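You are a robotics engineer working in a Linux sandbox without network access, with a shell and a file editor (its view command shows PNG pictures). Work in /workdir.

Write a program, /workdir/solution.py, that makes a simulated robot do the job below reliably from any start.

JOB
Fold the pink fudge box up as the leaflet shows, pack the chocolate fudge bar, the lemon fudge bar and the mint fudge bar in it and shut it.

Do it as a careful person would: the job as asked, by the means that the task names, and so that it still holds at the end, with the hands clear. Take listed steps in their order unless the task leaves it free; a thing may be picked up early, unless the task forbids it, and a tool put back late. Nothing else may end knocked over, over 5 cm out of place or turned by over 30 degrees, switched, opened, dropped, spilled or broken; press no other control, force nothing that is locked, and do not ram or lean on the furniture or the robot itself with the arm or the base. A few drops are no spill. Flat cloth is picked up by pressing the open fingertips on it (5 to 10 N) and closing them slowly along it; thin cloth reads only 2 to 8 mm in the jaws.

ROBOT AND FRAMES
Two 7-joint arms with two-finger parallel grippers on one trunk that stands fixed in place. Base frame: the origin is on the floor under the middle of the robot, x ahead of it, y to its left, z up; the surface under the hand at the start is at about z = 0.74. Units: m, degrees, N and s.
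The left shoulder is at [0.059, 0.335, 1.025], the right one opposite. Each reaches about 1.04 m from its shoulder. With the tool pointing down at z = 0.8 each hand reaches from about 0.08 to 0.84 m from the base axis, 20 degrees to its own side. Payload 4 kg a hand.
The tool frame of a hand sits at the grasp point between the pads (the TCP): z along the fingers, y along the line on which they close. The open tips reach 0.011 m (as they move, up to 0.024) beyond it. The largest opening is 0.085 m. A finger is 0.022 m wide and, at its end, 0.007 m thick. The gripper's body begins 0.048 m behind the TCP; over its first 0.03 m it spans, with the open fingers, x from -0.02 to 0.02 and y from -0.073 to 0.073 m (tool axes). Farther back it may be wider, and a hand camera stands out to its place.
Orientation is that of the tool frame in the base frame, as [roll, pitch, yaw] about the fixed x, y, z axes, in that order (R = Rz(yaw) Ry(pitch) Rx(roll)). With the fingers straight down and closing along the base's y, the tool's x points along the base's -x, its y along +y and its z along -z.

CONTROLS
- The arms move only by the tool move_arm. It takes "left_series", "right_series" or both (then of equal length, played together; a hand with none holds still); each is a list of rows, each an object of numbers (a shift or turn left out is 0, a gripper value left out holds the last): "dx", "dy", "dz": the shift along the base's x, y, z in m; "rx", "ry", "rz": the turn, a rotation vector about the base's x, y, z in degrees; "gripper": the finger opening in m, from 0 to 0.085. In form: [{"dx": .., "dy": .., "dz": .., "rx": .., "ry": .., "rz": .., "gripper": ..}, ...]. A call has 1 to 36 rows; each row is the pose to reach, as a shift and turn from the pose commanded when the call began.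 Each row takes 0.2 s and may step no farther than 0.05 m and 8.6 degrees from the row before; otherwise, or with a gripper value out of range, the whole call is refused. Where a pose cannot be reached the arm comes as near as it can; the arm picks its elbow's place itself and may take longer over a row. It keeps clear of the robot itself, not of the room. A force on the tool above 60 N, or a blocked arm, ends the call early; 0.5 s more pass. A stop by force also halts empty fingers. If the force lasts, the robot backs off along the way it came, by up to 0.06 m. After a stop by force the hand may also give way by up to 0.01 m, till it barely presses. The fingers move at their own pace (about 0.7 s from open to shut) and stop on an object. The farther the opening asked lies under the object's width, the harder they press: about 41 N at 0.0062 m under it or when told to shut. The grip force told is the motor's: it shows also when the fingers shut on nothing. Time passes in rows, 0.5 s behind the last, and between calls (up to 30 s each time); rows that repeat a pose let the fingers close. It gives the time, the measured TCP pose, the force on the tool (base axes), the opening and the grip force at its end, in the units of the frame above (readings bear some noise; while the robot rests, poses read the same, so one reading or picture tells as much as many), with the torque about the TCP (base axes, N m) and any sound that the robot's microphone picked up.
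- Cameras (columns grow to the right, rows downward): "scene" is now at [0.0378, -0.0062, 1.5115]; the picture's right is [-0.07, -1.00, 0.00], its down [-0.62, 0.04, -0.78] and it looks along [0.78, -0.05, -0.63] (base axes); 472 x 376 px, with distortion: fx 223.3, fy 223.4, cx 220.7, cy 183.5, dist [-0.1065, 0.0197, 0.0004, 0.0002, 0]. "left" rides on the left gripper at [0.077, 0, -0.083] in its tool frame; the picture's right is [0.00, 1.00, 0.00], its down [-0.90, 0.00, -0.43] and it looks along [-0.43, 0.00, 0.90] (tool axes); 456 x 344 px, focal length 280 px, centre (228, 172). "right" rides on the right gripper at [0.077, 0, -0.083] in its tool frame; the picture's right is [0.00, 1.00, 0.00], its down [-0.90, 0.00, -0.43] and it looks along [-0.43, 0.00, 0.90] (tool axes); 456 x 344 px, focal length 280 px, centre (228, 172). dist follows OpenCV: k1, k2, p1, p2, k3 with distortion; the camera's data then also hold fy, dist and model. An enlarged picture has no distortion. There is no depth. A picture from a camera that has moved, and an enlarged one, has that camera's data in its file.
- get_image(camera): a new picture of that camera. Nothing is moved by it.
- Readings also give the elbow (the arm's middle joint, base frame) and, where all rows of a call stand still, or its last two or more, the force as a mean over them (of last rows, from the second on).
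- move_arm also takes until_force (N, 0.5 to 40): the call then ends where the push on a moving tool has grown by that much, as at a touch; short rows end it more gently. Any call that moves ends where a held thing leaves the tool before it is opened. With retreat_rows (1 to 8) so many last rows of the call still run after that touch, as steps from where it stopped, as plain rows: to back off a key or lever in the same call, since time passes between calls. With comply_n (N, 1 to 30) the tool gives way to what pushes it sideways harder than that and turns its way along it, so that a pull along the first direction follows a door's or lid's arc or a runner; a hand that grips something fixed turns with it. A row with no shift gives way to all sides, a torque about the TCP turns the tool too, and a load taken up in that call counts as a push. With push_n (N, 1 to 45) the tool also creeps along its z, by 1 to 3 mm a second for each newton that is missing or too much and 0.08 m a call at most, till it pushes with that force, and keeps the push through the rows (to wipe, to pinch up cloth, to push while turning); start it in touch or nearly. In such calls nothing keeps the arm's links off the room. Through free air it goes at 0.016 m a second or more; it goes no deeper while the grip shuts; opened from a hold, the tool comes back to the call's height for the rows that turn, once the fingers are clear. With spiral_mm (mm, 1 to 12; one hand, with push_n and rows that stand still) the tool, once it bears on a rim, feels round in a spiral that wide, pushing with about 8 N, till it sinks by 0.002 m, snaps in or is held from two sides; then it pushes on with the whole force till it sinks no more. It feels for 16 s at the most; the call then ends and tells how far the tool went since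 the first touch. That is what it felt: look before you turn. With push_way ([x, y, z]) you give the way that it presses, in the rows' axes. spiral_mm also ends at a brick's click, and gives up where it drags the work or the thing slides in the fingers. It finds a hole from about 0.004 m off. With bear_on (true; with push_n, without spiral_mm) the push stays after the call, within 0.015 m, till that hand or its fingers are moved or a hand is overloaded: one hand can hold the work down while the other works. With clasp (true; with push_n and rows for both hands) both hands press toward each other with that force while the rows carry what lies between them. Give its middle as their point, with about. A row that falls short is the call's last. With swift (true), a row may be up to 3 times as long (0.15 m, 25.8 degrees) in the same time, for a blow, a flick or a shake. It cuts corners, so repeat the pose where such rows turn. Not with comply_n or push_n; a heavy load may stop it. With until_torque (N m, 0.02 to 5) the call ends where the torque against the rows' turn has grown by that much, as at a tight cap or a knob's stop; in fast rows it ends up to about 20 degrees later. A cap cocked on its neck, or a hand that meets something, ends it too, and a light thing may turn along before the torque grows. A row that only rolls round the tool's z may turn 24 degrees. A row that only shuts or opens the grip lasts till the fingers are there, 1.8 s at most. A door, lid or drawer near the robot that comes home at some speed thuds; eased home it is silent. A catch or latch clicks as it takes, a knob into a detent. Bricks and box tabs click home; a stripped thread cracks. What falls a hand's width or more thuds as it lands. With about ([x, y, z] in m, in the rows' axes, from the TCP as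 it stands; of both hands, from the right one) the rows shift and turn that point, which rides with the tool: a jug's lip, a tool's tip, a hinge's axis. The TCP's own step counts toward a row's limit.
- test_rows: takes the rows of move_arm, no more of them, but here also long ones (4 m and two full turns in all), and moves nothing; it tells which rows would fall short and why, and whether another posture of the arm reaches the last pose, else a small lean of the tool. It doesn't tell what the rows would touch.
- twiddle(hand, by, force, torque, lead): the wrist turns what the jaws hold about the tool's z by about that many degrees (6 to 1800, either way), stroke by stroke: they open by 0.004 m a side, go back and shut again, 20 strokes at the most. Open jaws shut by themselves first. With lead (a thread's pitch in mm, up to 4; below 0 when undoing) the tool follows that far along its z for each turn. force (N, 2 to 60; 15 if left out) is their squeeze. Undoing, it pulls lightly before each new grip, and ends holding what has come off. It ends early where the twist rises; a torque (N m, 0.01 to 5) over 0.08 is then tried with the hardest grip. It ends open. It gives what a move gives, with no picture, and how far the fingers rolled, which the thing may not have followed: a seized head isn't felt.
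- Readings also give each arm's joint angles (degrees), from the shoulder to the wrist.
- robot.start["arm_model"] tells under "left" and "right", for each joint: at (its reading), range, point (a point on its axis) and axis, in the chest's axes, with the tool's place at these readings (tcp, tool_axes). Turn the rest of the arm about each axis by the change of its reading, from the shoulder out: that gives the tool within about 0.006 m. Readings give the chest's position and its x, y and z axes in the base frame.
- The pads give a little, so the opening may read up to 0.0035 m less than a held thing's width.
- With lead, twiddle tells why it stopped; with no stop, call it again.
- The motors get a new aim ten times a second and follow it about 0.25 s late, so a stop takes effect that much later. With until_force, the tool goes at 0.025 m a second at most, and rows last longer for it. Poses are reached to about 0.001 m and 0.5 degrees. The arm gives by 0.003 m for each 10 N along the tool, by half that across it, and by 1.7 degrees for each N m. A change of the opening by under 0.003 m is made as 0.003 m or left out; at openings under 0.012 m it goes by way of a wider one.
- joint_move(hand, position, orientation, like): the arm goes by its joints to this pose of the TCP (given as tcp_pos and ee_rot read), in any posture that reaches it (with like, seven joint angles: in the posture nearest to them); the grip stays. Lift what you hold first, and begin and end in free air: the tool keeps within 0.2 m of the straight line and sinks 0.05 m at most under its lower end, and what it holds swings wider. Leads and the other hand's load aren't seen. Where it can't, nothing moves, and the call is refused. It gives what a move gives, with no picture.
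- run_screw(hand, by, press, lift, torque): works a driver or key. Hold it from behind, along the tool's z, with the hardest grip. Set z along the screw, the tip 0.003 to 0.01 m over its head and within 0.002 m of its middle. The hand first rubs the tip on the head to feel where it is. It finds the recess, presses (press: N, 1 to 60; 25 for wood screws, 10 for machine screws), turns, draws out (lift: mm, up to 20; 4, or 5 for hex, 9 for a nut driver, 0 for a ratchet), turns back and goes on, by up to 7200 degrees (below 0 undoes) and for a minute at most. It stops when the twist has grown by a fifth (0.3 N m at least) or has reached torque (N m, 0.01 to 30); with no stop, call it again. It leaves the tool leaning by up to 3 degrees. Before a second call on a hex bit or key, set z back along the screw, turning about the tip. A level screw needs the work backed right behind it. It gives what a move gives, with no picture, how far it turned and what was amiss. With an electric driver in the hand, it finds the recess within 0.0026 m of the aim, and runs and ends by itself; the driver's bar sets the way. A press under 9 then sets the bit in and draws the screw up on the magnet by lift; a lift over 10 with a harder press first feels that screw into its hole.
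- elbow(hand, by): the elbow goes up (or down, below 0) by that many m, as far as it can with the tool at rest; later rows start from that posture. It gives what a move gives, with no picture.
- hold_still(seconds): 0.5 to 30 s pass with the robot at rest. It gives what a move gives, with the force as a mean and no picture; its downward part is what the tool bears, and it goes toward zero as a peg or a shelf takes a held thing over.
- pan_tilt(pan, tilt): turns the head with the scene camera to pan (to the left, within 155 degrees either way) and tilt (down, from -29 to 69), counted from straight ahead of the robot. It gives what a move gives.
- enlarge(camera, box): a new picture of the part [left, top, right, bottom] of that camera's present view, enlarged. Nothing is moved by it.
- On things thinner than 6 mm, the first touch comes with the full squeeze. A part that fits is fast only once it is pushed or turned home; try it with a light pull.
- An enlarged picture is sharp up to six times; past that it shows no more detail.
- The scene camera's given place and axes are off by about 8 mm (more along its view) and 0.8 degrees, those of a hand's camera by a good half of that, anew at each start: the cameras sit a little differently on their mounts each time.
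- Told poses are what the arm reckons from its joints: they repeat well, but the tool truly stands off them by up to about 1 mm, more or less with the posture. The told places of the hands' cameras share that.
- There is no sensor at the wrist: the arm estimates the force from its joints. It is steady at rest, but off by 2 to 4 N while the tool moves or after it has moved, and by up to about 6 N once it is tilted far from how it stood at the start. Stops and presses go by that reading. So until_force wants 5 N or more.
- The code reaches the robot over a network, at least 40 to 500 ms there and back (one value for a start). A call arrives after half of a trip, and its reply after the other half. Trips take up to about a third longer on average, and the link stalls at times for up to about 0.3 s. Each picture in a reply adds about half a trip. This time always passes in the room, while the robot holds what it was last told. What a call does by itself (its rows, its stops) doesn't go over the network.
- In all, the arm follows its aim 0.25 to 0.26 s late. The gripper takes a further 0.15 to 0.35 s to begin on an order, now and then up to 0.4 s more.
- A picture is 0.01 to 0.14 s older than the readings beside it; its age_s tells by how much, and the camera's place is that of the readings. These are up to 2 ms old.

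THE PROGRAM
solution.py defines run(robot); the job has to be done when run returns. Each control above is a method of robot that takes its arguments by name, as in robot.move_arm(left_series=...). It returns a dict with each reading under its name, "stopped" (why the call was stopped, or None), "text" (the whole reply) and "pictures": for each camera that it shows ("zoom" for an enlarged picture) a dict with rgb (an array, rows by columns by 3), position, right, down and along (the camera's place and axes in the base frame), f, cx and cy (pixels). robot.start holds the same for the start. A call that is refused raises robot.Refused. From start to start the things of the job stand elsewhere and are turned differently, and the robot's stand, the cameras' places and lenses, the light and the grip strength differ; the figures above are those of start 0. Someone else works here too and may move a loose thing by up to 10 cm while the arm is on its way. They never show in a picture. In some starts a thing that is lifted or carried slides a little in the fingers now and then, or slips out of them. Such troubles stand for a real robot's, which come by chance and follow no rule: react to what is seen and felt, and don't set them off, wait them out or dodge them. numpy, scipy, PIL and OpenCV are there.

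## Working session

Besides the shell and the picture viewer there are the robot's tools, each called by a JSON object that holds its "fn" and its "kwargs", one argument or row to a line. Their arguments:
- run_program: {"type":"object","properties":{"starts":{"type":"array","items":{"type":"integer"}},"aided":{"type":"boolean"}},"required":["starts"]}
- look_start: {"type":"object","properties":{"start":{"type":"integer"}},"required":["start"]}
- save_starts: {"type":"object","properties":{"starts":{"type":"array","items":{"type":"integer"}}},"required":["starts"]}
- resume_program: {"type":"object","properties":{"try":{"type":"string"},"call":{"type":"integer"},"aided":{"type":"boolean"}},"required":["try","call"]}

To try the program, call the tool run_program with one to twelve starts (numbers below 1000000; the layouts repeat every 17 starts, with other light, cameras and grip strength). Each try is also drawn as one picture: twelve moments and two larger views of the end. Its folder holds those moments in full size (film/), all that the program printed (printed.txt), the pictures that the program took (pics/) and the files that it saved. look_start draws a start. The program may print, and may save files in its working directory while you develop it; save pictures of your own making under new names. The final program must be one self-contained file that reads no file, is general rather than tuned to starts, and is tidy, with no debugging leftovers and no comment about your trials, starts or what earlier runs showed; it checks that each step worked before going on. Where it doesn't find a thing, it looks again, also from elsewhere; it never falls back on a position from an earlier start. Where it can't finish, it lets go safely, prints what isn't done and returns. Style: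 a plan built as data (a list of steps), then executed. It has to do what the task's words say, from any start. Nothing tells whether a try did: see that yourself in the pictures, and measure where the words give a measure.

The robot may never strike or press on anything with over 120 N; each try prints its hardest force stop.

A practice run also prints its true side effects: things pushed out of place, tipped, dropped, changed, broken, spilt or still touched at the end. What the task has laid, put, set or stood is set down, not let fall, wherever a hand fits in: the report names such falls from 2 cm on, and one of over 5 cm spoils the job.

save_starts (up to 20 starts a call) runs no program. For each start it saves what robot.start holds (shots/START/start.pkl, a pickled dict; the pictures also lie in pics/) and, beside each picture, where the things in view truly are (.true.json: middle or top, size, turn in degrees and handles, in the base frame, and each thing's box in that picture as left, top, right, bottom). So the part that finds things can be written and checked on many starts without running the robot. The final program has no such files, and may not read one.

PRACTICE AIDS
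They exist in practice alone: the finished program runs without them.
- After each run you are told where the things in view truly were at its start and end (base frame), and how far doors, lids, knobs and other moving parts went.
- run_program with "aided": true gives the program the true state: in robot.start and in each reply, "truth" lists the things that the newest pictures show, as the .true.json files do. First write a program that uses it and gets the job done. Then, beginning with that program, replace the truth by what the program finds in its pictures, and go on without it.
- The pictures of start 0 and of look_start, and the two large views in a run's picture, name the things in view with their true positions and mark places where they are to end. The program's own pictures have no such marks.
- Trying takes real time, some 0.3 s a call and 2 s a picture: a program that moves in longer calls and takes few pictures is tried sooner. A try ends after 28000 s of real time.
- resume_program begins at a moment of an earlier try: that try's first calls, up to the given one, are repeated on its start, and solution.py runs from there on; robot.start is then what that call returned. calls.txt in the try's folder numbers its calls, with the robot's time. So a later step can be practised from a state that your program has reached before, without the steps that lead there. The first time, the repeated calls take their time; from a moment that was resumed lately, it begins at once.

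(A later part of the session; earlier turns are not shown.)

```bash
cd /workdir; cat src/d_sight.py src/e_table.py
```

```text
# ------------------------------------------------------------------ seeing the card

def sample(image, pixels, outside=0):
    """The image's values at an array of (column, row) places."""
    flat = np.clip(pixels, -1e4, 1e4).astype(np.float32).reshape(len(pixels), -1, 2)
    values = cv2.remap(image, flat, None, cv2.INTER_LINEAR, borderValue=outside)
    return values.reshape(pixels.shape[:-1] + image.shape[2:])


def fill(image, corners, value=1):
    cv2.fillConvexPoly(image, np.round(np.clip(corners, -1e4, 1e4) * 16).astype(np.int32), value, shift=4)


class View:
    """A picture with its camera. `error` is how the camera truly sits: a shift and a turn in its own axes."""

    def __init__(self, picture, error, blockers=()):
        self.picture = picture
        self.correct(error)
        self.rgb = picture["rgb"].astype(np.float32)
        pink = cv2.GaussianBlur(self.rgb @ np.float32([1, -1.7, 0.7]), (0, 0), 0.7)
        ground, card = np.percentile(pink, [25, 96])
        self.pink = (pink - np.float32(ground)) / np.float32(max(card - ground, 35))
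        self.clear = np.ones(pink.shape, np.float32)
        for centre, radius in blockers:
            depth = (centre - self.eye) @ self.axes[:, 2]
            if depth > radius:
                pixel = self.project(centre)
                slant = np.linalg.norm(centre - self.eye) / depth
                if slant < 2.5:
                    cv2.circle(self.clear, (int(pixel[0]), int(pixel[1])), int(picture["f"] * radius * slant / depth), 0, -1)

    def correct(self, error):
        told = np.array([self.picture[k] for k in ("right", "down", "along")]).T
        self.eye, self.axes = self.picture["position"] + told @ error[:3], told @ turn(error[3:], 1)

    def project(self, points):
        seen = (points - self.eye) @ self.axes
        x, y = (seen[..., k] / np.maximum(seen[..., 2], 1e-3) for k in (0, 1))
        if "dist" in self.picture:
            k1, k2, p1, p2, k3 = self.picture["dist"]
            r = x * x + y * y
            bend = 1 + r * (k1 + r * (k2 + r * k3))
            x, y = x * bend + 2 * p1 * x * y + p2 * (r + 2 * x * x), y * bend + p1 * (r + 2 * y * y) + 2 * p2 * x * y
        f = self.picture["f"]
        return np.stack([self.picture["cx"] + f * x, self.picture["cy"] + self.picture.get("fy", f) * y], -1) - 0.5

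    def rim(self, box, chosen=slice(None)):
        axes, origins = box.faces(self.eye)
        axes = axes[RIM_PANEL[chosen]]
        points = origins[RIM_PANEL[chosen]] + np.einsum("nij,nj->ni", axes, RIM_POINT[chosen])
        return points, np.einsum("nij,nj->ni", axes, RIM_NORMAL[chosen]), axes[:, :, 2]

    def borders(self, box):
        """The rim points at which the pink should be seen to end: their numbers, pixels and outward normals."""
        points, outward, upward = self.rim(box)
        sight = (points - self.eye) / np.linalg.norm(points - self.eye, axis=1)[:, None]
        square = np.abs((sight * upward).sum(1))
        shown = (box.first_hit(self.eye, points) > 0.995) & (square > 0.12)
        free = np.isinf(box.first_hit(self.eye, points + outward * (0.004 / np.maximum(square, 0.3))[:, None]))
        flutes = RIM_CUT & ((sight * outward).sum(1) < -0.45) & (box.first_hit(self.eye, points + 0.005 * outward) > 1.01)
        pixels = self.project(points)
        run = self.project(points + 0.001 * np.cross(upward, outward)) - pixels
        normals = run[:, ::-1] * [1, -1] / np.linalg.norm(run, axis=1)[:, None].clip(1e-6)
        normals *= np.sign(((self.project(points + 0.001 * outward) - pixels) * normals).sum(1))[:, None]
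        clear = np.minimum(sample(self.clear, pixels + 4 * normals), sample(self.clear, pixels - 4 * normals)) > 0.99
        chosen = np.flatnonzero(shown & (free | flutes) & clear)
        return chosen, pixels[chosen], normals[chosen]

    def falls(self, pixels, normals, offsets):
        """How much the pink falls off, outward, at these offsets from each pixel."""
        line = pixels[:, None] + offsets[:, None] * normals[:, None]
        along = (normals[:, ::-1] * [1, -1])[:, None]
        return sum(sample(self.pink, line + k * along - normals[:, None]) -
                   sample(self.pink, line + k * along + normals[:, None]) for k in (-1, 0, 1)) / 3

    def match(self, box, window):
        """Where the pink truly ends near each border: numbers of rim points, pixels and normals."""
        chosen, pixels, normals = self.borders(box)
        if not len(chosen):
            return chosen, pixels, normals
        offsets = np.arange(-window, window + 0.1, 0.5)
        falls = self.falls(pixels, normals, offsets)
        best = np.argmax(falls * (1 - 0.5 * np.abs(offsets) / window), 1).clip(1, len(offsets) - 2)
        before, peak, after = (falls[np.arange(len(best)), best + k] for k in (-1, 0, 1))
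        offset = offsets[best] + 0.25 * np.clip((after - before) / np.maximum(2 * peak - before - after, 1e-6), -2, 2)
        good = peak > 0.15
        return chosen[good], (pixels + offset[:, None] * normals)[good], normals[good]

    def misfit(self, box, matches):
        chosen, pixels, normals = matches
        return ((self.project(self.rim(box, chosen)[0]) - pixels) * normals).sum(1)

    def support(self, box):
        """For each border, from 0 to 1, how clearly the picture has it."""
        chosen, pixels, normals = self.borders(box)
        if not len(chosen):
            return chosen, np.zeros(0)
        return chosen, np.clip(self.falls(pixels, normals, np.arange(-1.5, 1.6, 0.75)).max(1) / 0.3, 0, 1)

    def score(self, box):
        return (self.support(box)[1] - 0.45).sum()

    def trusts(self, box):
        support = self.support(box)[1]
        return len(support) > 35 and support.mean() > 0.62

    def fit(self, box, names=PLACE, windows=(10, 5, 3)):
        """The box with the named values adjusted so that its borders lie on the picture's."""
        scales = np.array([0.01 if name in "xy" else 5.0 for name in names])
        for window in windows:
            matches, start = self.match(box, window), box
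            if len(matches[0]) < 20:
                break

            def moved(by):
                return start.but({name: start[name] + step for name, step in zip(names, by * scales)})

            box = moved(least_squares(lambda by: np.r_[self.misfit(moved(by), matches), 0.5 * by], np.zeros(len(names)),
                                      loss="soft_l1", f_scale=window / 8, max_nfev=12).x)
        return box

    def search(self, box, yaws):
        """The place on the table, at one of these yaws, where the box's shape best covers the pink."""
        plan = Plan(0.005)
        pixels = self.project(plan.points)
        pink = (np.clip(sample(self.pink, pixels) * 4 - 1, 0, 1) * 2 - 1) * sample(self.clear, pixels)
        pink = cv2.copyMakeBorder(pink, 40, 40, 40, 40, cv2.BORDER_CONSTANT)
        best = (-np.inf, box)
        for yaw in yaws:
            trial = box.but({"yaw": yaw})
            shadows = [plan.cell(self.eye + (o - self.eye) * ((TABLE - self.eye[2]) / (o[:, 2:] - self.eye[2])))
                       for o in trial.outlines(self.eye)]
            low, high = np.vstack(shadows).min(0), np.vstack(shadows).max(0)
            shape = np.zeros(np.ceil(high - low + 1).astype(int)[::-1], np.float32)
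            for shadow in shadows:
                fill(shape, shadow - low)
            _, score, _, corner = cv2.minMaxLoc(cv2.matchTemplate(pink, shape, cv2.TM_CCORR))
            dy, dx = (np.array(corner) - 40 - low) * plan.pitch
            best = max(best, (score, trial.but({"x": box["x"] + dx, "y": box["y"] + dy})), key=lambda b: b[0])
        return best[1]

    def scan(self, box, name):
        """The box with this one fold at the angle that the picture supports best."""
        trials = [box.but({name: angle}) for angle in np.r_[box[name], -6:130:3]]
        return max(trials, key=lambda trial: self.score(trial) - 0.02 * abs(trial[name] - box[name]))


class Plan:
    """A grid over the table top, rows along x and columns along y."""

    LOW, HIGH = vec(0.25, -0.65), vec(1.0, 0.65)

    def __init__(self, pitch):
        self.pitch = pitch
        x, y = np.meshgrid(*(np.arange(low, high, pitch) for low, high in zip(self.LOW, self.HIGH)), indexing="ij")
        self.points = np.stack([x, y, np.full_like(x, TABLE)], -1)

    def cell(self, points):
        return ((points[..., :2] - self.LOW) / self.pitch)[..., ::-1]


def calibrate(box, views, spreads, move_box):
    """From one camera's views of the flat blank: where the blank lies, and how the camera truly sits."""
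    scales = np.r_[0.01, 0.01, 1.0, np.repeat(spreads, 3)]
    weights = np.r_[np.full(3, 0.1 if move_box else 1e4), np.full(6, 2.0)]

    def apply(guess):
        values = guess * scales
        for view in views:
            view.correct(values[3:])
        return box.but({name: box[name] + by for name, by in zip(PLACE, values)}), values[3:]

    def misfit(guess):
        trial = apply(guess)[0]
        return np.concatenate([view.misfit(trial, found) for view, found in zip(views, matches)] + [guess * weights])

    guess = np.zeros(len(scales))
    matches = [view.match(view.fit(view.search(box, box["yaw"] + np.arange(-4, 5, 2))), 5) for view in views]
    for window in (5, 3, 3):
        guess = least_squares(misfit, guess, loss="soft_l1", f_scale=0.5, max_nfev=15).x
        matches = [view.match(apply(guess)[0], window) for view in views]
    return apply(guess)


# ------------------------------------------------------------------ seeing the table and the bars

BAR = vec(0.105, 0.034, 0.026)
BAR_END = 0.027                     # the coloured part on either side of the label
FLAVOURS = {"chocolate": (-25, 35, 0.26, -3.0, -0.35),     # hue, its spread, strength, darkest, brightest
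            "lemon": (-83, 22, 0.34, -0.9, 3.0),
            "mint": (-138, 30, 0.17, -0.7, 3.0)}
Bar = namedtuple("Bar", "at yaw score")


def ramp(value, low, high):
    return np.clip((value - low) / (high - low), 0, 1)


def block(first, last, width, height=0.0):
    return np.array([(x, y, z) for x in (first, last) for y in (-width / 2, width / 2) for z in (0, height)])


class Overhead:
    """A view laid flat on the table."""

    def __init__(self, view, pitch):
        self.eye, self.plan = view.eye, Plan(pitch)
        pixels = view.project(self.plan.points)
        self.seen = sample(view.clear, pixels) > 0.99
        self.pink = sample(view.pink, pixels)
        self.light = np.log(sample(cv2.GaussianBlur(view.rgb, (0, 0), 0.6), pixels) + 8)

    def shadow(self, points):
        """The outline in the grid of what the points' hull hides."""
        flat = self.eye + (points - self.eye) * ((TABLE - self.eye[2]) / (points[:, 2:] - self.eye[2]))
        return cv2.convexHull(self.plan.cell(flat).astype(np.float32))[:, 0]

    def hidden_by(self, box, margin):
        hidden = np.zeros(self.seen.shape, np.uint8)
        for outline in box.outlines(self.eye):
            fill(hidden, self.shadow(outline))
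        return cv2.dilate(hidden, np.ones((2 * round(margin / self.plan.pitch) + 1,) * 2, np.uint8)) > 0

    def edge(self, box):
        """How far ahead the table's near edge is: where the dark floor ends."""
        x, y = self.plan.points[:, 0, 0], self.plan.points[0, :, 1]
        light = np.where(self.seen & ~self.hidden_by(box, 0.005), self.light[..., 1], np.nan)[:, np.abs(y) < 0.3]
        rises = np.ma.median(np.ma.masked_invalid(light[2:] - light[:-2]), axis=1).filled(0)
        return x[1 + np.argmax(rises * (x[1:-1] < box["x"]))]

    def clutter(self, box, edge):
        """Where something stands on the table: it differs from its surroundings both along x and along y."""
        bare = self.seen & ~self.hidden_by(box, 0.005) & (self.plan.points[..., 0] > edge + 0.008)
        light, reach = np.where(bare[..., None], self.light, np.nan), round(0.1 / self.plan.pitch)
        odd = []
        for axis in (0, 1):
            padded = np.pad(light, [(reach * (k == axis),) * 2 for k in range(3)], constant_values=np.nan)
            around = np.sort(np.lib.stride_tricks.sliding_window_view(padded, 2 * reach + 1, axis)[..., ::2])
            usual = np.take_along_axis(around, np.isfinite(around).sum(-1, keepdims=True) // 2, -1)[..., 0]
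            change = np.nan_to_num(light - usual)
            odd.append(np.abs(change[..., 1]) + 2 * np.ptp(change, axis=-1))
        found = (cv2.blur(np.minimum(*odd), (2, 2)) > 0.3) & bare
        return cv2.morphologyEx(found.astype(np.uint8), cv2.MORPH_OPEN, np.ones((2, 2), np.uint8)) > 0

    def likeness(self, flavour, edge):
        """From 0 to 1, how much each place has the colour of this bar's wrapper."""
        table = self.seen & (self.plan.points[..., 0] > edge)
        bare = table & (self.pink < 0.25) & (np.abs(self.plan.points[..., 0] - edge - 0.19) < 0.18)
        red, green, blue = np.moveaxis(self.light - np.median(self.light[bare if bare.any() else table], axis=0), -1, 0)
        hue, spread, strength, darkest, brightest = FLAVOURS[flavour]
        off = np.abs(wrap(np.degrees(np.arctan2(blue - green, red - green)) - hue))
        return (table * ramp(off, spread + 10, spread - 10) * ramp(np.hypot(red - green, blue - green) / strength, 0.3, 0.7) *
                ramp(green, darkest - 0.1, darkest + 0.1) * ramp(green, brightest + 0.1, brightest - 0.1)).astype(np.float32)

    def find_bar(self, flavour, edge):
        """The bar that shows as two coloured ends with a label between them, or None."""
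        like = self.likeness(flavour, edge)
        size = 2 * round(0.07 / self.plan.pitch) + 1

        def mean_over(image, yaw, *shape):
            kernel = np.zeros((size, size), np.float32)
            corners = (block(*shape) @ turn(Z, yaw).T)[:, 1::-1] / self.plan.pitch + size // 2
            fill(kernel, cv2.convexHull(corners.astype(np.float32))[:, 0])
            return cv2.filter2D(image, -1, kernel / kernel.sum())

        best, not_label = (0.3, None, 0), np.maximum(like, ramp(self.pink, 0.3, 0.7))
        for yaw in range(0, 180, 10):
            ends = np.minimum(*(mean_over(like, way, 0.03, 0.05, 0.028) for way in (yaw, yaw + 180)))
            score = ends - mean_over(not_label, yaw, -0.015, 0.015, 0.025)
            best = max(best, (score.max(), np.unravel_index(score.argmax(), score.shape), yaw), key=lambda b: b[0])
        score, cell, yaw = best
        if cell is None:
            return None
        start = self.plan.points[cell] + (self.eye - self.plan.points[cell]) * BAR[2] / 2 / (self.eye[2] - TABLE)

        def cover(guess):
            inside = np.zeros(like.shape, np.uint8)
            for way in (0, 180):
                end = block(BAR[0] / 2 - BAR_END, BAR[0] / 2, *BAR[1:]) @ turn(Z, yaw + 10 * guess[2] + way).T
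                fill(inside, self.shadow(end + vec(*(start[:2] + 0.01 * guess[:2]), TABLE)))
            return (self.seen * (0.45 - like))[inside > 0].sum()

        guess = minimize(cover, np.zeros(3), method="Nelder-Mead",
                         options={"initial_simplex": np.r_[-0.3 * np.ones((1, 3)), 0.6 * np.eye(3)], "maxfev": 70}).x
        return Bar(vec(*(start[:2] + 0.01 * guess[:2]), TABLE), yaw + 10 * guess[2], score)
```

```bash
cd /workdir; sed -n 1,290p src/f_job.py
```

```text
# ------------------------------------------------------------------ the work

FRONT, BACK = -1, 1                 # the ends of the box, and the hands that work there
HOVER = 0.08

# What the hands need round the box: areas (x from, x to, y from, y to) that have to be free,
# and poses (ends whose hand may take it, fingertip, lean) that have to be in reach.
Room = namedtuple("Room", "areas poses")
TRAY_ROOM = Room([(-0.17, 0.14, -0.15, 0.15), (-0.08, 0.08, -0.23, 0.345), (-0.12, 0.12, 0.15, 0.3)],
                 [((FRONT, BACK), (-0.151, 0, HOVER), 0), ((FRONT,), (-0.128, -0.125, HOVER), -12),
                  ((BACK,), (-0.128, 0.125, HOVER), 12), ((FRONT,), (0, -0.06, HOVER), 15)])
LID_ROOM = Room([(-0.09, 0.09, -0.16, 0.19), (-0.155, 0.155, 0.19, 0.31), (-0.06, 0.06, 0.31, 0.4)],
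                [((BACK,), (-0.138, 0.25, HOVER), 0), ((BACK,), (0.082, 0.025, 0.11), -10),
                 ((BACK,), (0.079, 0.133, 0.144), -30), ((BACK,), (0, -0.026, 0.12), 35),
                 ((FRONT,), (0, 0.21, 0.12), -35)])


def ray(angle):
    """In the box's (y, z) plane: the direction at this angle from +y."""
    return vec(0, cos(angle), sin(angle))


def tool_pose(box, tip, lean, camera, grip):
    """The fingertips at this place of the box frame, the tool leaning toward +y, its camera to the given side."""
    axes = tool_axes(box.axes @ -ray(90 - lean), box.axes @ camera)
    return Pose(box.world(tip) - axes[:, 2] * fingertips(grip), axes, grip)


def gripping(pose, grip):
    return pose._replace(grip=grip)


class Bench:
    """The robot at the table: what it knows of the box, and how it looks, holds and lets go."""

    def __init__(self, robot):
        self.hands = Hands(robot)
        self.errors = {camera: np.zeros(6) for camera in ("scene", *SIDE)}
        self.box = self.edge = self.overview = self.holding = None

    def hand(self, end):
        return "left" if self.box.axes[1, 1] * end > 0 else "right"

    def pose(self, tip, lean, camera=-X, grip=0.0):
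        return tool_pose(self.box, tip, lean, camera, grip)

    def view(self, camera):
        picture = self.hands.call("get_image", camera=camera)["pictures"][camera]
        return View(picture, self.errors[camera], self.hands.spheres(camera))

    def close_up(self, points, margin=8):
        """The scene camera's view, enlarged round these points."""
        pixels, size = self.overview.project(np.asarray(points)), vec(*self.overview.rgb.shape[1::-1])
        half = size * min(((np.ptp(pixels, axis=0) / 2 + margin) / size).max(), 0.5)
        middle = np.clip((pixels.min(0) + pixels.max(0)) / 2, half, size - half)
        part = [int(side) for side in np.r_[middle - half, middle + half]]
        picture = self.hands.call("enlarge", camera="scene", box=part)["pictures"]["zoom"]
        return View(picture, self.errors["scene"], self.hands.spheres("scene"))

    def table_view(self):
        return self.close_up([vec(x, y, TABLE) for x in (0.5, 0.9) for y in (-0.45, 0.45)])

    def box_view(self):
        return self.close_up(np.vstack(self.box.outlines(self.overview.eye)))

    def turn_head(self, pan):
        self.hands.call("pan_tilt", pan=pan, tilt=55)
        self.overview = self.view("scene")

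    def look(self, *folds):
        """Measure where the box now lies, and how far the named panels are folded."""
        for again in (False, True):
            if again:
                wide = self.table_view()
                self.box = wide.fit(wide.search(self.box, self.box["yaw"] + np.arange(-45, 46, 5)))
            view = self.box_view()
            boxes = [view.fit(box) for box in (self.box, view.search(self.box, self.box["yaw"] + np.arange(-15, 16, 5)))]
            box = max(boxes, key=view.score)
            for name in folds:
                box = view.scan(box, name)
            box = view.fit(box, PLACE + folds, (5, 3, 3))
            if view.trusts(box):
                self.box = box
                return view
        raise Trouble("the box is not seen as expected")

    def expect(self, name, usual, least):
        """Look whether a panel now stands as it should."""
        self.box = self.box.but({name: usual})
        self.look(name)
        if self.box[name] < least:
            raise Trouble(f"the {name} stands at {self.box[name]:.0f} degrees only")

    def hover(self, poses):
        """Bring hands to the poses that poses() gives for the box, following the box if it is moved meanwhile."""
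        for _ in range(3):
            before = self.box
            for hand, pose in poses().items():
                self.hands.come_down_to(hand, pose)
            self.look()
            if self.box.distance(before) < 0.01:
                return
        raise Trouble("the box does not lie still")

    def hold(self, end, y, lean):
        """Keep the box pressed to the table at (0, y) with the closed fingers of this end's hand."""
        if self.holding == (end, y, lean):
            return
        self.clear_away()
        hand = self.hand(end)

        def pose(height):
            return self.pose((0, y, height), end * lean, end * Y)

        self.hover(lambda: {hand: pose(0.1)})
        self.hands.move(hand, [pose(0.018), pose(0.008)], step=0.02)
        self.hands.bear(hand, 32)
        self.box = self.box.but({"back wall": 0, "lid": 0})
        self.look()
        if np.linalg.norm(self.box.local(self.hands.tip(hand)) - vec(0, y, CARD)) > 0.02:
            raise Trouble("the holding hand is not where it should be")
        self.holding = (end, y, lean)

    def clear_away(self):
        self.holding = None
        for hand in sorted(SIDE, key=lambda hand: hand in self.hands.bearing):
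            self.hands.park(hand)

    def let_go(self):
        """Open whatever pinches the card, and take both hands out of the way."""
        for hand in set(SIDE) - self.hands.bearing:
            pose = self.hands.pose(hand)
            if self.hands.holds(hand):
                self.hands.settle(hand)
                self.hands.move(hand, [gripping(pose, pose.grip + 0.012)] * 2)
        self.clear_away()

    def survey(self):
        """Find the blank, measure it from close by with a hand camera, and set the scene camera right by it."""
        self.clear_away()
        for pan in (0, 25, -25):
            self.turn_head(pan)
            box = self.overview.search(Box({"x": 0.55, "y": 0, "yaw": 0}, 1), np.arange(0, 360, 5))
            self.box = self.overview.fit(Box(box.values, -np.sign(cos(box["yaw"]))))
            if self.overview.trusts(self.box):
                break
        else:
            raise Trouble("no flat pink blank is seen")
        self.look()
        before, over = self.box, self.box.world((0, 0.05, 0.24))
        hand, views = "left" if over[1] > 0 else "right", []
        over = vec(min(over[0], 0.53), SIDE[hand] * max(abs(over[1]), 0.02), over[2])
        for roll in (-75, 0, 75):
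            self.hands.travel(hand, Pose(over + 0.0008 * roll * Y, turn(Z, roll) @ DOWN, 0))
            views.append(self.view(hand))
        self.hands.park(hand)
        scene = self.look()
        if self.box.distance(before) > 0.003:
            raise Trouble("the blank was moved while it was measured")
        box, self.errors[hand] = calibrate(self.box, views, (0.005, 0.5), move_box=True)
        if not all(view.trusts(box) for view in views):
            raise Trouble("the hand camera's pictures of the blank do not agree")
        self.box, self.errors["scene"] = calibrate(box, [scene], (0.008, 0.8), move_box=False)
        self.overview.correct(self.errors["scene"])
        self.edge = Overhead(self.overview, 0.005).edge(self.box)

    def best_place(self, room):
        """The nearest place with this room round it, square to the table's edge and with the near panels over that."""
        top = Overhead(self.table_view(), 0.004)
        apart = cv2.distanceTransform(np.uint8(~top.clutter(self.box, self.edge)), cv2.DIST_L2, 5) * top.plan.pitch
        crowded = (ramp(apart, 0.03, 0) ** 2).astype(np.float32)
        needed = np.array([(x, y, 0) for x0, x1, y0, y1 in room.areas for x in span(x0, x1, 0.01) for y in span(y0, y1, 0.01)])

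        def cost(box):
            crowding = sum(weight * sample(crowded, top.plan.cell(self.box.toward(box, part).world(needed))).sum()
                           for part, weight in ((1, 1), (0.5, 0.2)))
            stretches = [min(self.hands.stretch(self.hand(end), tool_pose(box, tip, lean, -X, 0)) for end in ends)
                         for ends, tip, lean in room.poses]
            return crowding + 300 * np.maximum(np.array(stretches) - REACH + 0.02, 0).sum() + 10 * abs(box["y"] - self.box["y"])

        square = {"x": self.edge + 0.093, "yaw": 180 * round(self.box["yaw"] / 180)}
        return min((self.box.but({**square, "y": self.box["y"] + y}) for y in span(-0.25, 0.25, 0.01)), key=cost)

    def place(self, room):
        """Draw the box, with one hand on its floor and one on its lid, to where there is this room."""
        self.clear_away()
        self.look()
        goal = self.best_place(room)

        def poses(box, height):
            return {self.hand(end): tool_pose(box, (-0.01, y, height), 12 * end, end * Y, 0.03)
                    for end, y in ((FRONT, 0), (BACK, 0.21))}

        def there():
            return self.box.distance(goal) < 0.015 and np.abs(self.box.local(goal.world([0 * Y, 0.25 * Y]))[:, 0]).max() < 0.007

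        for _ in range(4):
            if there():
                return
            self.hover(lambda: poses(self.box, HOVER))
            far = self.box.distance(goal)
            way = [self.box.toward(goal, part) for part in span(0, 1 + 0.004 / far, 0.012 / far)]
            self.hands.move_together([poses(self.box, 0.015)] * 2)
            self.hands.move_together([poses(box, -0.005) for box in way[:1] + way + way[-1:]], step=0.015)
            self.hands.move_together([poses(goal, 0.015), poses(goal, HOVER)], step=0.02)
            self.box = goal
            self.look()
        raise Trouble("the box does not follow the hands")


class Job(Bench):
    """The steps of folding, packing and shutting."""

    def sweep(self, hand, name, along, length, most, seconds, camera=-X):
        """Fold a panel over with the side of the fingers, which lifts it by pressing against its edge."""
        outward = np.cross(Z, PANELS[name].axis)
        crease = PANELS[name].crease + along * np.abs(PANELS[name].axis)
        rim = self.box.world(crease + length * outward)
        bottom = -0.005 if rim[0] < self.edge - 0.015 else -0.001
        sag = 0.35 * unit(self.hands.shoulder[hand] - rim) @ self.box.axes @ outward   # the arm sinks as it pushes outward
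        start = self.box[name] if self.box[name] > 12 else 0
        centre, press = 0.0, 0.011

        def pose(out, height):
            return self.pose(crease + (out + HALF_FINGER) * outward + height * Z, 0, camera, 0.02)

        def arc(angle):
            radius = length - np.interp(angle, (0, 12, 30, 70), (press, press + 0.003, press + 0.003, 0.009))
            low = np.interp(angle, (30, 70), (bottom + sag * press, -0.0015))
            return pose(centre + radius * cos(angle), low + radius * sin(angle))

        out, low = length * cos(start), bottom + (length - press) * sin(start)
        self.hands.come_down_to(hand, pose(out + 0.008, HOVER))
        self.hands.move(hand, [pose(out + 0.008, low + 0.02), pose(out + 0.008, low), pose(out + 0.008, low), pose(out, low)])
        for probe in range(0 if start else 4):
            self.hands.move(hand, [arc(0)] * 2, step=0.004)
            given = (self.box.local(self.hands.tip(hand)) - crease) @ outward - HALF_FINGER - (centre + length - press)
            if given > press - 0.002:
                centre += given - press
                break
            if probe == 3:
                raise Trouble(f"the edge of the {name} is not felt")
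            centre -= 1.5 * (press - given)
        self.hands.move(hand, [arc(angle) for angle in span(start, most, 6)])
        self.hands.wait(seconds)
        self.hands.move(hand, [arc(angle) for angle in span(most, 0.45 * most, 14)] + [pose(0.045, 0.04), pose(0.045, HOVER)])
        self.hands.park(hand)

    def fold_side(self, name):
        end = min((FRONT, BACK), key=lambda end: self.hands.stretch(self.hand(end), self.pose((-0.15, 0, 0), 0)))
        self.hold(-end, -0.02 * end, 35)
        self.sweep(self.hand(end), name, 0.02 * end, WALL, 150, 8)
        self.box = self.box.but({ear: -10 for ear, panel in PANELS.items() if panel.parent == name})
        self.expect(name, 86, 74)

    def fold_ear(self, name):
        """Turn an ear in, with the closed fingers going round its crease."""
        side, end = np.sign(PANELS[name].corners[0, :2])
        self.hold(-end, -0.02 * end, 25)
        hand = self.hand(end)

        def pose(x, y, height):
            return self.pose((side * x, end * y, height), 12 * end)

        def peg(angle, height=0.018):
            off = CARD / 2 + HALF_FINGER * abs(cos(angle)) + 0.007 * sin(angle)
            return pose(SIDE_X - 0.042 * sin(angle) + off * cos(angle), EAR_Y + 0.042 * cos(angle) + off * sin(angle), height)

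        self.hands.come_down_to(hand, pose(0.128, 0.125, HOVER))
        self.hands.move(hand, [pose(0.128, 0.125, 0.018)] + [peg(angle) for angle in span(0, 152, 9.5)])
        self.hands.wait(6)
        self.hands.move(hand, [peg(angle) for angle in span(152, 70, 14)] + [peg(70, HOVER)])
        self.hands.park(hand)
        self.expect(name, 90, 65)

    def swing(self, end, tip, lean, camera, crease, angles, seconds):
        """Pinch an upright panel at tip and swing it about the crease along x to the first angle and back to the second."""
        self.clear_away()
        hand, (most, last) = self.hand(end), angles

        def pose(angle, grip, up=0.0):
            place = vec(0, crease, CARD / 2) + turn(X, angle) @ (tip - vec(0, crease, CARD / 2))
            place[2] += up + 0.002 * min(abs(angle) / 10, 1)
            return gripping(self.pose(place, lean - angle, turn(X, angle) @ camera), grip)

        self.hover(lambda: {hand: pose(0, 0.04, 0.07)})
        self.hands.move(hand, [pose(0, 0.04, 0.04)])
        if self.hands.move(hand, [pose(0, 0.04)], until_force=9):
```

```bash
cd /workdir; sed -n 290,560p src/f_job.py; cat src/g_run.py; cat dbg.py build.py
```

```text
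        if self.hands.move(hand, [pose(0, 0.04)], until_force=9):
            raise Trouble("the fingers met something on their way down")
        self.hands.move(hand, [pose(0, 0.04), pose(0, 0), pose(0, 0)])
        if not 0.001 < self.hands.pose(hand).grip < 0.008:
            raise Trouble("the fingers did not get the card")
        self.hands.move(hand, [pose(angle, 0) for angle in span(0, most, 5)])
        self.hands.wait(seconds)
        self.hands.move(hand, [pose(angle, 0) for angle in span(most, last, 5)] +
                        [pose(last, 0), pose(last, 0.04), pose(last, 0.04), pose(last, 0.04, 0.09)])
        self.hands.park(hand)

    def fold_end_wall(self, end):
        """Tip the tray over one end, so that the table folds that wall."""
        name, crease, usual = ("front wall", FRONT_Y, 39) if end == FRONT else ("back wall", BACK_Y, 27)
        self.swing(end, vec(SIDE_X + 0.001, 0.025 * end, 0.02), -10 * end, -end * Y, crease, (-75 * end, 0), 5)
        self.expect(name, usual, usual - 14)

    def bend_wall_top(self, hand):
        """Push the front wall upright and bend it over at its top."""
        def pose(wall, top, lean, back=0.0):
            slant = 180 - wall - top
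            place = vec(0, FRONT_Y - back, CARD / 2) + 0.0511 * ray(180 - wall) + 0.034 * ray(slant) + CARD / 2 * ray(slant + 90)
            return self.pose(place - HALF_FINGER * ray(-lean), lean, -ray(-lean), 0.02)

        def bending(top):
            return pose(90, top, np.interp(top, (0, 95), (-15, 15)))

        start = self.box["front wall"] - 14
        self.hands.come_down_to(hand, pose(start, 0, -35, 0.04))
        self.hands.move(hand, [pose(wall, 0, np.interp(wall, (55, 90), (-35, -15))) for wall in span(start, 90, 5)] +
                        [bending(top) for top in span(0, 95, 5)])
        self.hands.wait(4)
        self.hands.move(hand, [bending(top) for top in span(90, 0, 10)] + [pose(90, 0, -15, 0.06)])

    def roll_inner_wall(self):
        """With one finger outside the front wall, roll the inner wall down with the other, then press its tabs home."""
        self.hold(BACK, 0.02, 25)
        hand = self.hand(FRONT)
        if self.box["wall top"] < 25:
            self.bend_wall_top(hand)

        def jaws(height, inner, shift=(0, 0, 0)):
            """The outer fingertip on the front wall at this height, the inner one at this place from the crease."""
            outer = vec(0, -CARD / 2, height)
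            slope = np.degrees(np.arctan2(*(inner - outer)[:0:-1]))
            return self.pose(vec(0, FRONT_Y, CARD / 2) + (outer + inner) / 2 + shift, -slope, -X, np.linalg.norm(inner - outer))

        def rolling(angle, shift=(0, 0, 0)):
            along = np.interp(angle, (70, 135, 145, 155), (0.031, 0.037, 0.041, 0.044))
            inner = 0.0511 * Z + 0.0067 * ray(90 - min(angle, 90)) + along * ray(90 - angle) + CARD / 2 * ray(180 - angle)
            return jaws(min(inner[2], 0.034), inner, shift)

        self.hands.travel(hand, rolling(65, (0, -0.07, 0.04)))
        self.hands.move(hand, [rolling(65, (0, -0.07, 0.005)), rolling(65, (0, -0.045, 0.005))])
        self.hands.move(hand, [rolling(65, (0, -0.02, 0.005))] + [rolling(angle) for angle in span(65, 155, 2.5)], step=0.004)
        for height, grip in zip(span(0.015, 0.03, 0.00301), (0.024, 0.02, 0.016, 0.012, 0.008, 0)):
            pose = jaws(height, vec(0, max(grip, 0.0095) - CARD / 2, height))
            self.hands.move(hand, [gripping(pose, self.hands.aim[hand].grip)] + [gripping(pose, grip)] * 2)
        doubled = self.hands.pose(hand).grip < 0.013
        self.hands.move(hand, [gripping(pose, 0.04)] * 3 + [shifted(gripping(pose, 0.04), 0.07 * Z)])
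        self.hands.heard = ""
        if doubled:
            top = [self.pose((0, -0.082, height), 0) for height in (0.1, 0.06, 0.035)]
            self.hands.move(hand, [top[0], top[0], top[1]])
            self.hands.move(hand, [top[2]], step=0.002)
            self.hands.wait(8)
            self.hands.move(hand, [top[1], top[0]], step=0.012)
        self.hands.park(hand)
        self.box = self.box.but({"wall top": 90, "inner wall": 89, "near side": 90, "far side": 90} if doubled else
                                {"wall top": 56, "inner wall": 43})
        self.expect("front wall", 90 if doubled else 52, 80)

    def fold_wing(self, name):
        self.hold(FRONT, 0.21, 35)
        self.sweep(self.hand(BACK), name, 0.25, FLAP, 157, 5)
        self.expect(name, 93, 82)

    def fold_flap(self):
        """Fold the flap only part of the way, so that it will press against the front wall and keep the lid shut."""
        self.hold(FRONT, 0.21, 35)
        self.sweep(self.hand(BACK), "flap", 0, FLAP, 105, 1, Y)
        self.expect("flap", 56, 40)

    def find_bar(self, flavour):
        for pan in (None, 25, -25):
            if pan is not None:
                self.turn_head(pan)
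            view = self.table_view() if pan is None else self.overview
            bar = Overhead(view, 0.0025).find_bar(flavour, self.edge)
            if pan is not None:
                self.turn_head(0)
            if bar:
                return bar
        raise Trouble(f"the {flavour} fudge bar is not seen")

    def on_bar(self, at, yaw, across, along, grip, back=0.0):
        """The pose that holds a bar lying at this place, the tool leaning across and along the bar."""
        axes = turn(Z, yaw) @ turn(X, across) @ turn(Y, -along) @ DOWN
        return Pose(at + BAR[2] / 2 * Z + axes[:, 2] * (0.003 - back - fingertips(BAR[1])), axes, grip)

    def in_box(self, y, height, across, along, grip):
        """The pose that holds a bar lying across the box, its bottom this high above the floor."""
        yaw = np.degrees(np.arctan2(-self.box.axes[1, 0], -self.box.axes[0, 0]))
        return self.on_bar(self.box.world((0, y, CARD + height)), yaw, across * self.box.mirror, along, grip)

    def choose_grasp(self, bar, y):
        """The most upright grasp (hand, yaw, across, along) that reaches both the bar and its place in the box."""
        def reaches(hand, yaw, across, along):
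            poses = [shifted(self.on_bar(bar.at, yaw, across, along, 0), 0.035 * Z), self.in_box(y, 0.07, 0, along, 0)]
            return abs(yaw) < 125 and all(self.hands.stretch(hand, pose) < REACH for pose in poses)

        grasps = [(hand, wrap(bar.yaw + way), across, along) for hand in SIDE for way in (0, 180)
                  for across in range(-30, 31, 2) for along in range(0, 41, 5)]
        for grasp in sorted(grasps, key=lambda grasp: 3 * abs(grasp[2]) + grasp[3]):
            if reaches(*grasp):
                return grasp
        raise Trouble("the bar is out of reach")

    def take_bar(self, flavour, bar, y):
        """Look at the bar from the hand, follow it if it has been moved, and close the fingers on it."""
        for _ in range(3):
            hand, *lie = grasp = self.choose_grasp(bar, y)
            self.hands.park("left" if hand == "right" else "right")
            hover = self.on_bar(bar.at, *lie, 0.07, 0.09)
            self.hands.come_down_to(hand, hover)
            seen = Overhead(self.view(hand), 0.002).find_bar(flavour, self.edge)
            if seen and np.linalg.norm(seen.at - bar.at) < 0.015 and abs(wrap(seen.yaw - bar.yaw, 180)) < 15:
                break
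            if not seen:
                self.hands.park(hand)
            bar = seen or self.find_bar(flavour)
        else:
            raise Trouble(f"the {flavour} fudge bar does not lie still")
        bar = Bar((bar.at + seen.at) / 2, lie[0] + wrap(seen.yaw - lie[0], 180), seen.score)
        lie[0] = bar.yaw
        self.hands.move(hand, [self.on_bar(bar.at, *lie, 0.058, 0.04)] * 2)
        if self.hands.move(hand, [self.on_bar(bar.at, *lie, 0.058)], until_force=7):
            raise Trouble("the fingers met something on their way down")
        for grip in (0.029, 0.021):
            self.hands.move(hand, [self.on_bar(bar.at, *lie, grip)] * 3)
            if self.hands.holds(hand):
                return bar, hand, lie
        raise Trouble("the fingers did not get the bar")

    def put_down(self, hand, pose):
        """Lower the hand to the pose, or till its load touches; tells how far above the pose that was."""
        self.hands.move(hand, [shifted(pose, -0.002 * Z)], until_force=7)
        return self.hands.pose(hand).at[2] - pose.at[2]

    def release(self, hand):
        """Open the fingers just enough, and draw them out along themselves."""
        pose = gripping(self.hands.aim[hand], self.hands.pose(hand).grip + 0.006)
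        self.hands.move(hand, [pose] * 3 + [shifted(pose, -0.03 * pose.axes[:, 2])], step=0.01)
        self.hands.park(hand)

    def pack(self, flavour, lowered, y, across):
        """Lower a bar into the box where there is room for the fingers, and slide it up to its place."""
        self.clear_away()
        self.look()
        bar, hand, lie = self.take_bar(flavour, self.find_bar(flavour), lowered)
        nearer = min(bar.at[0] - self.box["x"] - 0.17, 0.09)
        if abs(lie[1]) > 8 and nearer > 0.02:
            held = self.hands.aim[hand]
            self.hands.move(hand, [shifted(held, 0.01 * Z), shifted(held, 0.01 * Z - nearer * X)], step=0.02)
            self.put_down(hand, shifted(held, -nearer * X))
            self.hands.move(hand, [gripping(self.hands.aim[hand], 0.05)] * 2)
            self.release(hand)
            bar, hand, lie = self.take_bar(flavour, self.find_bar(flavour), lowered)
        held = self.hands.aim[hand]

        def pose(y, height):
            return self.in_box(y, height, across, lie[2], held.grip)

        self.hands.move(hand, [shifted(held, 0.035 * Z), self.hands.in_reach(hand, shifted(held, 0.075 * Z))], step=0.02)
        self.hands.travel(hand, pose(lowered, 0.07))
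        if not self.hands.holds(hand):
            raise Trouble(f"the {flavour} fudge bar slipped out of the fingers")
        self.look()
        self.hands.move(hand, [pose(lowered, 0.07)] * 2)
        early = self.put_down(hand, pose(lowered, 0))
        if early > 0.012:
            self.hands.move(hand, [pose(lowered, 0.07)])
            self.hands.travel(hand, self.hands.in_reach(hand, shifted(held, 0.075 * Z)))
            self.put_down(hand, held)
            self.release(hand)
            raise Trouble(f"the {flavour} fudge bar met something on its way into the box")
        self.hands.move(hand, [pose(lowered, early + 0.002), pose(y, early + 0.002), pose(y, early + 0.001)], step=0.005)
        self.release(hand)
        self.look()
        self.check_packed(flavour)

    def check_packed(self, flavour):
        bar = self.find_bar(flavour)
        ends = self.box.local(bar.at + block(-BAR[0] / 2, BAR[0] / 2, BAR[1]) @ turn(Z, bar.yaw).T)
        if np.abs(ends[:, 0]).max() > 0.078 or ends[:, 1].min() < -0.078 or ends[:, 1].max() > 0.09:
            raise Trouble(f"the {flavour} fudge bar does not lie well in the box")

    def raise_lid(self):
        """Lift the lid by a wing, so that a finger fits under it."""
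        self.swing(BACK, vec(WING_X + 0.002, 0.235, 0.02), 35, -Y, BACK_Y, (65, 25), 6)
        self.expect("back wall", 14, 8)

    def on_lid(self, wall, lid, along, off=0.0):
        """The closed fingers on the lid's outside, this far from its crease."""
        slant = wall + lid
        place = vec(0, BACK_Y, CARD / 2) + 0.051 * ray(wall) + along * ray(slant) + (CARD / 2 + off) * ray(slant - 90)
        inward = ray(145)
        return self.pose(place - HALF_FINGER * np.clip(inward @ ray(slant + 90) / 0.15, -1, 1) * inward, 35, inward)

    def on_flap(self, lid, flap, lean, off=0.0, push=0.0):
        """The fingers on the flap's outside, while the back wall stands upright."""
        slant = 90 + lid + flap
        place = vec(0, BACK_Y + push, 0.0525) + 0.163 * ray(90 + lid) + 0.022 * ray(slant) + (CARD / 2 + off) * ray(slant - 90)
        return self.pose(place - HALF_FINGER * ray(-lean), lean, -ray(-lean), 0.02)

    def behind(self, end, off, height):
        """Open fingers against the outside of the wall at this end."""
        return self.pose((0, end * (0.0883 + HALF_FINGER * cos(25) + off), height), 25 * end, end * Y, 0.07)

    def shut(self):
        """Bring the lid over, tuck its flap behind the front wall and press it down."""
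        self.clear_away()
        hands, front, back = self.hands, self.hand(FRONT), self.hand(BACK)
        wall, lid, flap = (self.box[name] for name in ("back wall", "lid", "flap"))

        def under(out, up):
            return shifted(self.on_lid(wall, lid, 0.145), self.box.axes @ vec(0, out, up - 0.015))

        self.hover(lambda: {front: self.behind(FRONT, 0.02, HOVER), back: under(0.05, HOVER)})
        hands.move(front, [self.behind(FRONT, 0.02, 0.018), self.behind(FRONT, 0, 0.018)])
        hands.move(back, [under(0.05, 0)])
        hands.move(back, [under(0, 0)], step=0.01)
        hands.move(back, [self.on_lid(angle, lid, np.interp(angle, (wall, 90), (0.145, 0.125))) for angle in span(wall, 90, 4.5)] +
                   [self.on_lid(90, angle, 0.125) for angle in span(lid, 60, 3.5)])

        hands.move(front, [self.behind(FRONT, 0.04, 0.028), self.on_flap(59, flap, -25, 0.04)])
        hands.move(front, [self.on_flap(59, flap, -25, 0.005)] + [self.on_flap(61, flap + 5, -25)] * 2, step=0.01)
        hands.move(back, [self.on_lid(90, 60, 0.125, 0.03)])
        hands.travel(back, self.behind(BACK, 0.04, 0.12))
        hands.move(back, [self.behind(BACK, 0.03, 0.025)] + [self.behind(BACK, 0, 0.025)] * 2, step=0.02)
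        hands.move(front, [self.on_flap(62, angle, np.interp(angle, (60, 110), (-25, -12)), push=np.interp(angle, (60, 110), (0, 0.006)))
                           for angle in span(flap + 5, 108, 5)] +
                   [self.on_flap(angle, 108, -12, push=0.006) for angle in span(62, 79, 2.5)])
        hands.move(front, [self.on_flap(79, 108, -12, 0.012)], step=0.005)

        top = [self.pose((0, -0.055, height), -12, -Y, 0.02) for height in (0.095, 0.054)]
        hands.move(front, [shifted(hands.aim[front], 0.04 * Z), top[0]])
        hands.move(front, [top[1]] * 2, step=0.006)
        hands.wait(10)
        hands.move(front, [top[0]], step=0.015)
        hands.move(back, [self.behind(BACK, 0.03, 0.03)])
        self.clear_away()
        hands.wait(5)
        self.box = self.box.but({"back wall": 88, "flap": 87})
        self.expect("lid", 92, 86)


# ------------------------------------------------------------------ the plan

ATTEMPTS = 3
PLAN = [
    ("find the blank", Job.survey),
    ("make room for folding the tray", Job.place, TRAY_ROOM),
    ("fold the near side up", Job.fold_side, "near side"),
    ("fold the far side up", Job.fold_side, "far side"),
    ("turn the near front ear in", Job.fold_ear, "near front ear"),
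    ("turn the far front ear in", Job.fold_ear, "far front ear"),
    ("turn the near back ear in", Job.fold_ear, "near back ear"),
    ("turn the far back ear in", Job.fold_ear, "far back ear"),
    ("fold the front wall up", Job.fold_end_wall, FRONT),
    ("roll the inner wall over and lock it", Job.roll_inner_wall),
    ("make room for folding the lid", Job.place, LID_ROOM),
    ("fold the back wall up", Job.fold_end_wall, BACK),
    ("fold the far wing in", Job.fold_wing, "far wing"),
    ("fold the near wing in", Job.fold_wing, "near wing"),
    ("fold the flap in", Job.fold_flap),
    ("pack the chocolate fudge bar", Job.pack, "chocolate", -0.026, -0.034, 5),
    ("pack the lemon fudge bar", Job.pack, "lemon", 0.022, -0.002, 0),
    ("pack the mint fudge bar", Job.pack, "mint", 0.05, 0.046, -5),
    ("raise the lid", Job.raise_lid),
    ("shut the lid", Job.shut),
]


def carry_out(job, title, action, *details):
    """Try one step, clearing the hands away after each attempt that fails; tells whether it worked."""
    for _ in range(ATTEMPTS):
        try:
            action(job, *details)
            return True
        except (Trouble, job.hands.robot.Refused) as trouble:
            print(f"Could not {title}: {trouble}.")
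            job.let_go()
    return False


def run(robot):
    job = Job(robot)
    for done, step in enumerate(PLAN):
        if not carry_out(job, *step):
            print("Not done:", "; ".join(title for title, *_ in PLAN[done:]) + ".")
            return
    print("The box is folded, packed and shut.")


# ---------------- development wrapper
import pickle, time, traceback, builtins
np.set_printoptions(precision=1,suppress=True,linewidth=200,legacy="1.25")
class D: n=0; T={}; log=[]; states={}; f=None; job=None; step=''; fresh={}
def dprint(*a):
    D.f.write(' '.join(map(str,a))+'\n'); D.f.flush()
def tangles(job):
    out={}
    near='right' if job.box is None or job.box.mirror==1 else 'left'
    for n,t in D.T.items():
        if 'now' in t and n.startswith('pink fudge box '):
            k=n[15:].replace('lid wing','wing').replace('lid flap','flap').replace(near,'near').replace('left','far').replace('right','far')
            out[k]=t['now']
    return out
def ab(n): return n if n in('lid','flap') else ''.join(w[0] for w in n.split())+('' if n not in('far wing',) else 'g')
def tbox(job):
    t=D.T.get('pink fudge box')
    return t and Box({'x':t['centre'][0],'y':t['centre'][1],'yaw':job.box['yaw']+wrap(t['yaw']-job.box['yaw']),**tangles(job)},job.box.mirror)
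def status(job):
    b=job.box and tbox(job)
    if not b: return ''
    s=f"err {job.box.local(b.origin)[:2]*1000} {b['yaw']-job.box['yaw']:.1f} "+' '.join(f'{ab(k)}={v:.0f}' for k,v in tangles(job).items() if abs(v)>1.5)
    for f in FLAVOURS:
        t=D.T.get(f+' fudge bar')
        if t and np.abs(b.local(vec(*t['centre']))[:2]).max()<.1: s+=f" {f[:2]}{(b.local(vec(*t['centre']))*1000).round()}/{wrap(t['yaw']-b['yaw'],180):.0f}/{t['tilt']}"
    return s
_call=Hands.call
def call(self,control,**a):
    r=_call(self,control,**a); D.n+=1
    for t in r.get('truth',[]): D.T[t['name']]=t; D.fresh[t['name']]=D.n
    if control in('move_arm','hold_still') and D.job and D.job.box:
        hs=[h for h in SIDE if h+'_series' in a] or D.last; D.last=hs; b=D.job.box
        s=' '.join(f"{h[0]} {(b.local(self.tip(h))*1000).round()} g{self.pose(h).grip*1000:.0f}/{r[h+'_grip_force']:.0f} F{(vec(*r[h+'_force'])@b.axes).round()}" for h in hs)
        ex=' | '.join(l for l in r['text'].split('\n') if not l.startswith(('time_s','left_','right_','chest','head','left joints','right joints','stops so far')))
        dprint(f'   [{D.n}]',s,status(D.job),ex[:150])
    return r
D.last=[]
Hands.call=call
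_view=View.__init__
def vinit(self,picture,error,blockers=()):
    _view(self,picture,error,blockers)
    if D.f: D.log.append(dict(n=D.n,step=D.step,pic=picture,error=error,spheres=blockers,T=dict(D.T),fresh=dict(D.fresh),box=D.job.box and (D.job.box.values,D.job.box.mirror),edge=D.job.edge))
View.__init__=vinit
_look=Bench.look
def look(self,*folds):
    try: v=_look(self,*folds)
    except Trouble:
        dprint(f'  L[{D.n}] FAILED',status(self))
        if not(SOFT and tbox(self)): raise
        self.box=tbox(self); return None
    su=v.support(self.box)[1]; ta=tangles(self)
    dprint(f'  L[{D.n}]',f'sup {len(su)} {su.mean():.2f}',' '.join(f'{k} {self.box[k]:.0f}/{ta.get(k,-99):.0f}' for k in folds),status(self))
    if SOFT and tbox(self):
        self.box=self.box.but({k:ta[k] for k in folds if k in ta})
        if self.edge and self.box.distance(tbox(self))>0.007: dprint('  L REPLACED'); self.box=self.box.but({k:tbox(self)[k] for k in PLACE})
    return v
Bench.look=look
_find=Overhead.find_bar
def find(self,flavour,edge):
    q=_find(self,flavour,edge); t=D.T.get(flavour+' fudge bar')
    dprint(f'  B[{D.n}]',flavour,q and (q.at[:2]*1000,round(q.score,2)),q and t and f"err {((q.at-t['centre'])[:2]*1000).round()} {wrap(q.yaw-t['yaw'],180):.0f}")
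    return q
Overhead.find_bar=find
_grasp=Job.choose_grasp
def grasp(self,*a):
    g=_grasp(self,*a); dprint('  G',g); return g
Job.choose_grasp=grasp
_best=Bench.best_place
def best(self,room):
    g=_best(self,room); dprint('  P',[round(self.box[k],3) for k in PLACE],'->',[round(g[k],3) for k in PLACE],'edge',self.edge); return g
Bench.best_place=best
def print(*a): dprint('!!',*a); builtins.print(f'[{D.n}]',*a)
def run(robot):
    D.f=open('dbg.txt','w'); first=0; job=Job(robot); D.job=job
    if RESUME:
        first=RESUME[1]; s=pickle.load(open(f'/workdir/runs/{RESUME[0]}/states.pkl','rb'))[first]
        D.n,D.T=s['n'],s['T']; job.box=Box(*s['box']); job.errors,job.edge,job.holding=s['errors'],s['edge'],s['holding']
        job.overview=View(s['overview'],job.errors['scene']); job.hands.bearing=s['bearing']; job.hands.aim={h:Pose(*p) for h,p in s['aim'].items()}
        job.__dict__.update(s.get('more',{}))
    try:
        for k,step in list(enumerate(PLAN))[first:LAST]:
            if k: D.states[k]=dict(n=D.n,T=dict(D.T),box=(job.box.values,job.box.mirror),errors=dict(job.errors),edge=job.edge,holding=job.holding,overview=job.overview.picture,bearing=set(job.hands.bearing),aim={h:tuple(p) for h,p in job.hands.aim.items()},more={k:v for k,v in job.__dict__.items() if k in('packed','locked')})
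            D.step=step[0]; dprint(f'S{k} [{D.n}] t={job.hands.reading["time_s"]:.0f}',step[0])
            if not carry_out(job,*step): print('GAVE UP at',k,step[0]); break
        else: print('finished')
    except Exception:
        print(traceback.format_exc()[-700:])
    print(f't={job.hands.reading["time_s"]:.0f}',status(job))
    pickle.dump(D.states,open('states.pkl','wb')); pickle.dump(D.log,open('log.pkl','wb'))
import sys,glob
# build.py final | build.py [soft] [last=N] [resume=RUN:STEP] [att=N]
s=''.join(open(f).read() for f in sorted(glob.glob('/workdir/src/*.py')))
a=dict((x.split('=')+[1])[:2] for x in sys.argv[1:])
if 'final' not in a:
    r=a.get('resume'); r=r and (r.split(':')[0],int(r.split(':')[1]))
    s+=f"\nSOFT={'soft' in a}; LAST={a.get('last')}; RESUME={r}; ATTEMPTS={a.get('att',3)}\n"+open('/workdir/dbg.py').read()
    if 'extra' in a: s+=open(a['extra']).read()
    if r:
        import pickle; print('call',pickle.load(open(f'/workdir/runs/{r[0]}/states.pkl','rb'))[r[1]]['n'])
open('/workdir/solution.py','w').write(s)
```

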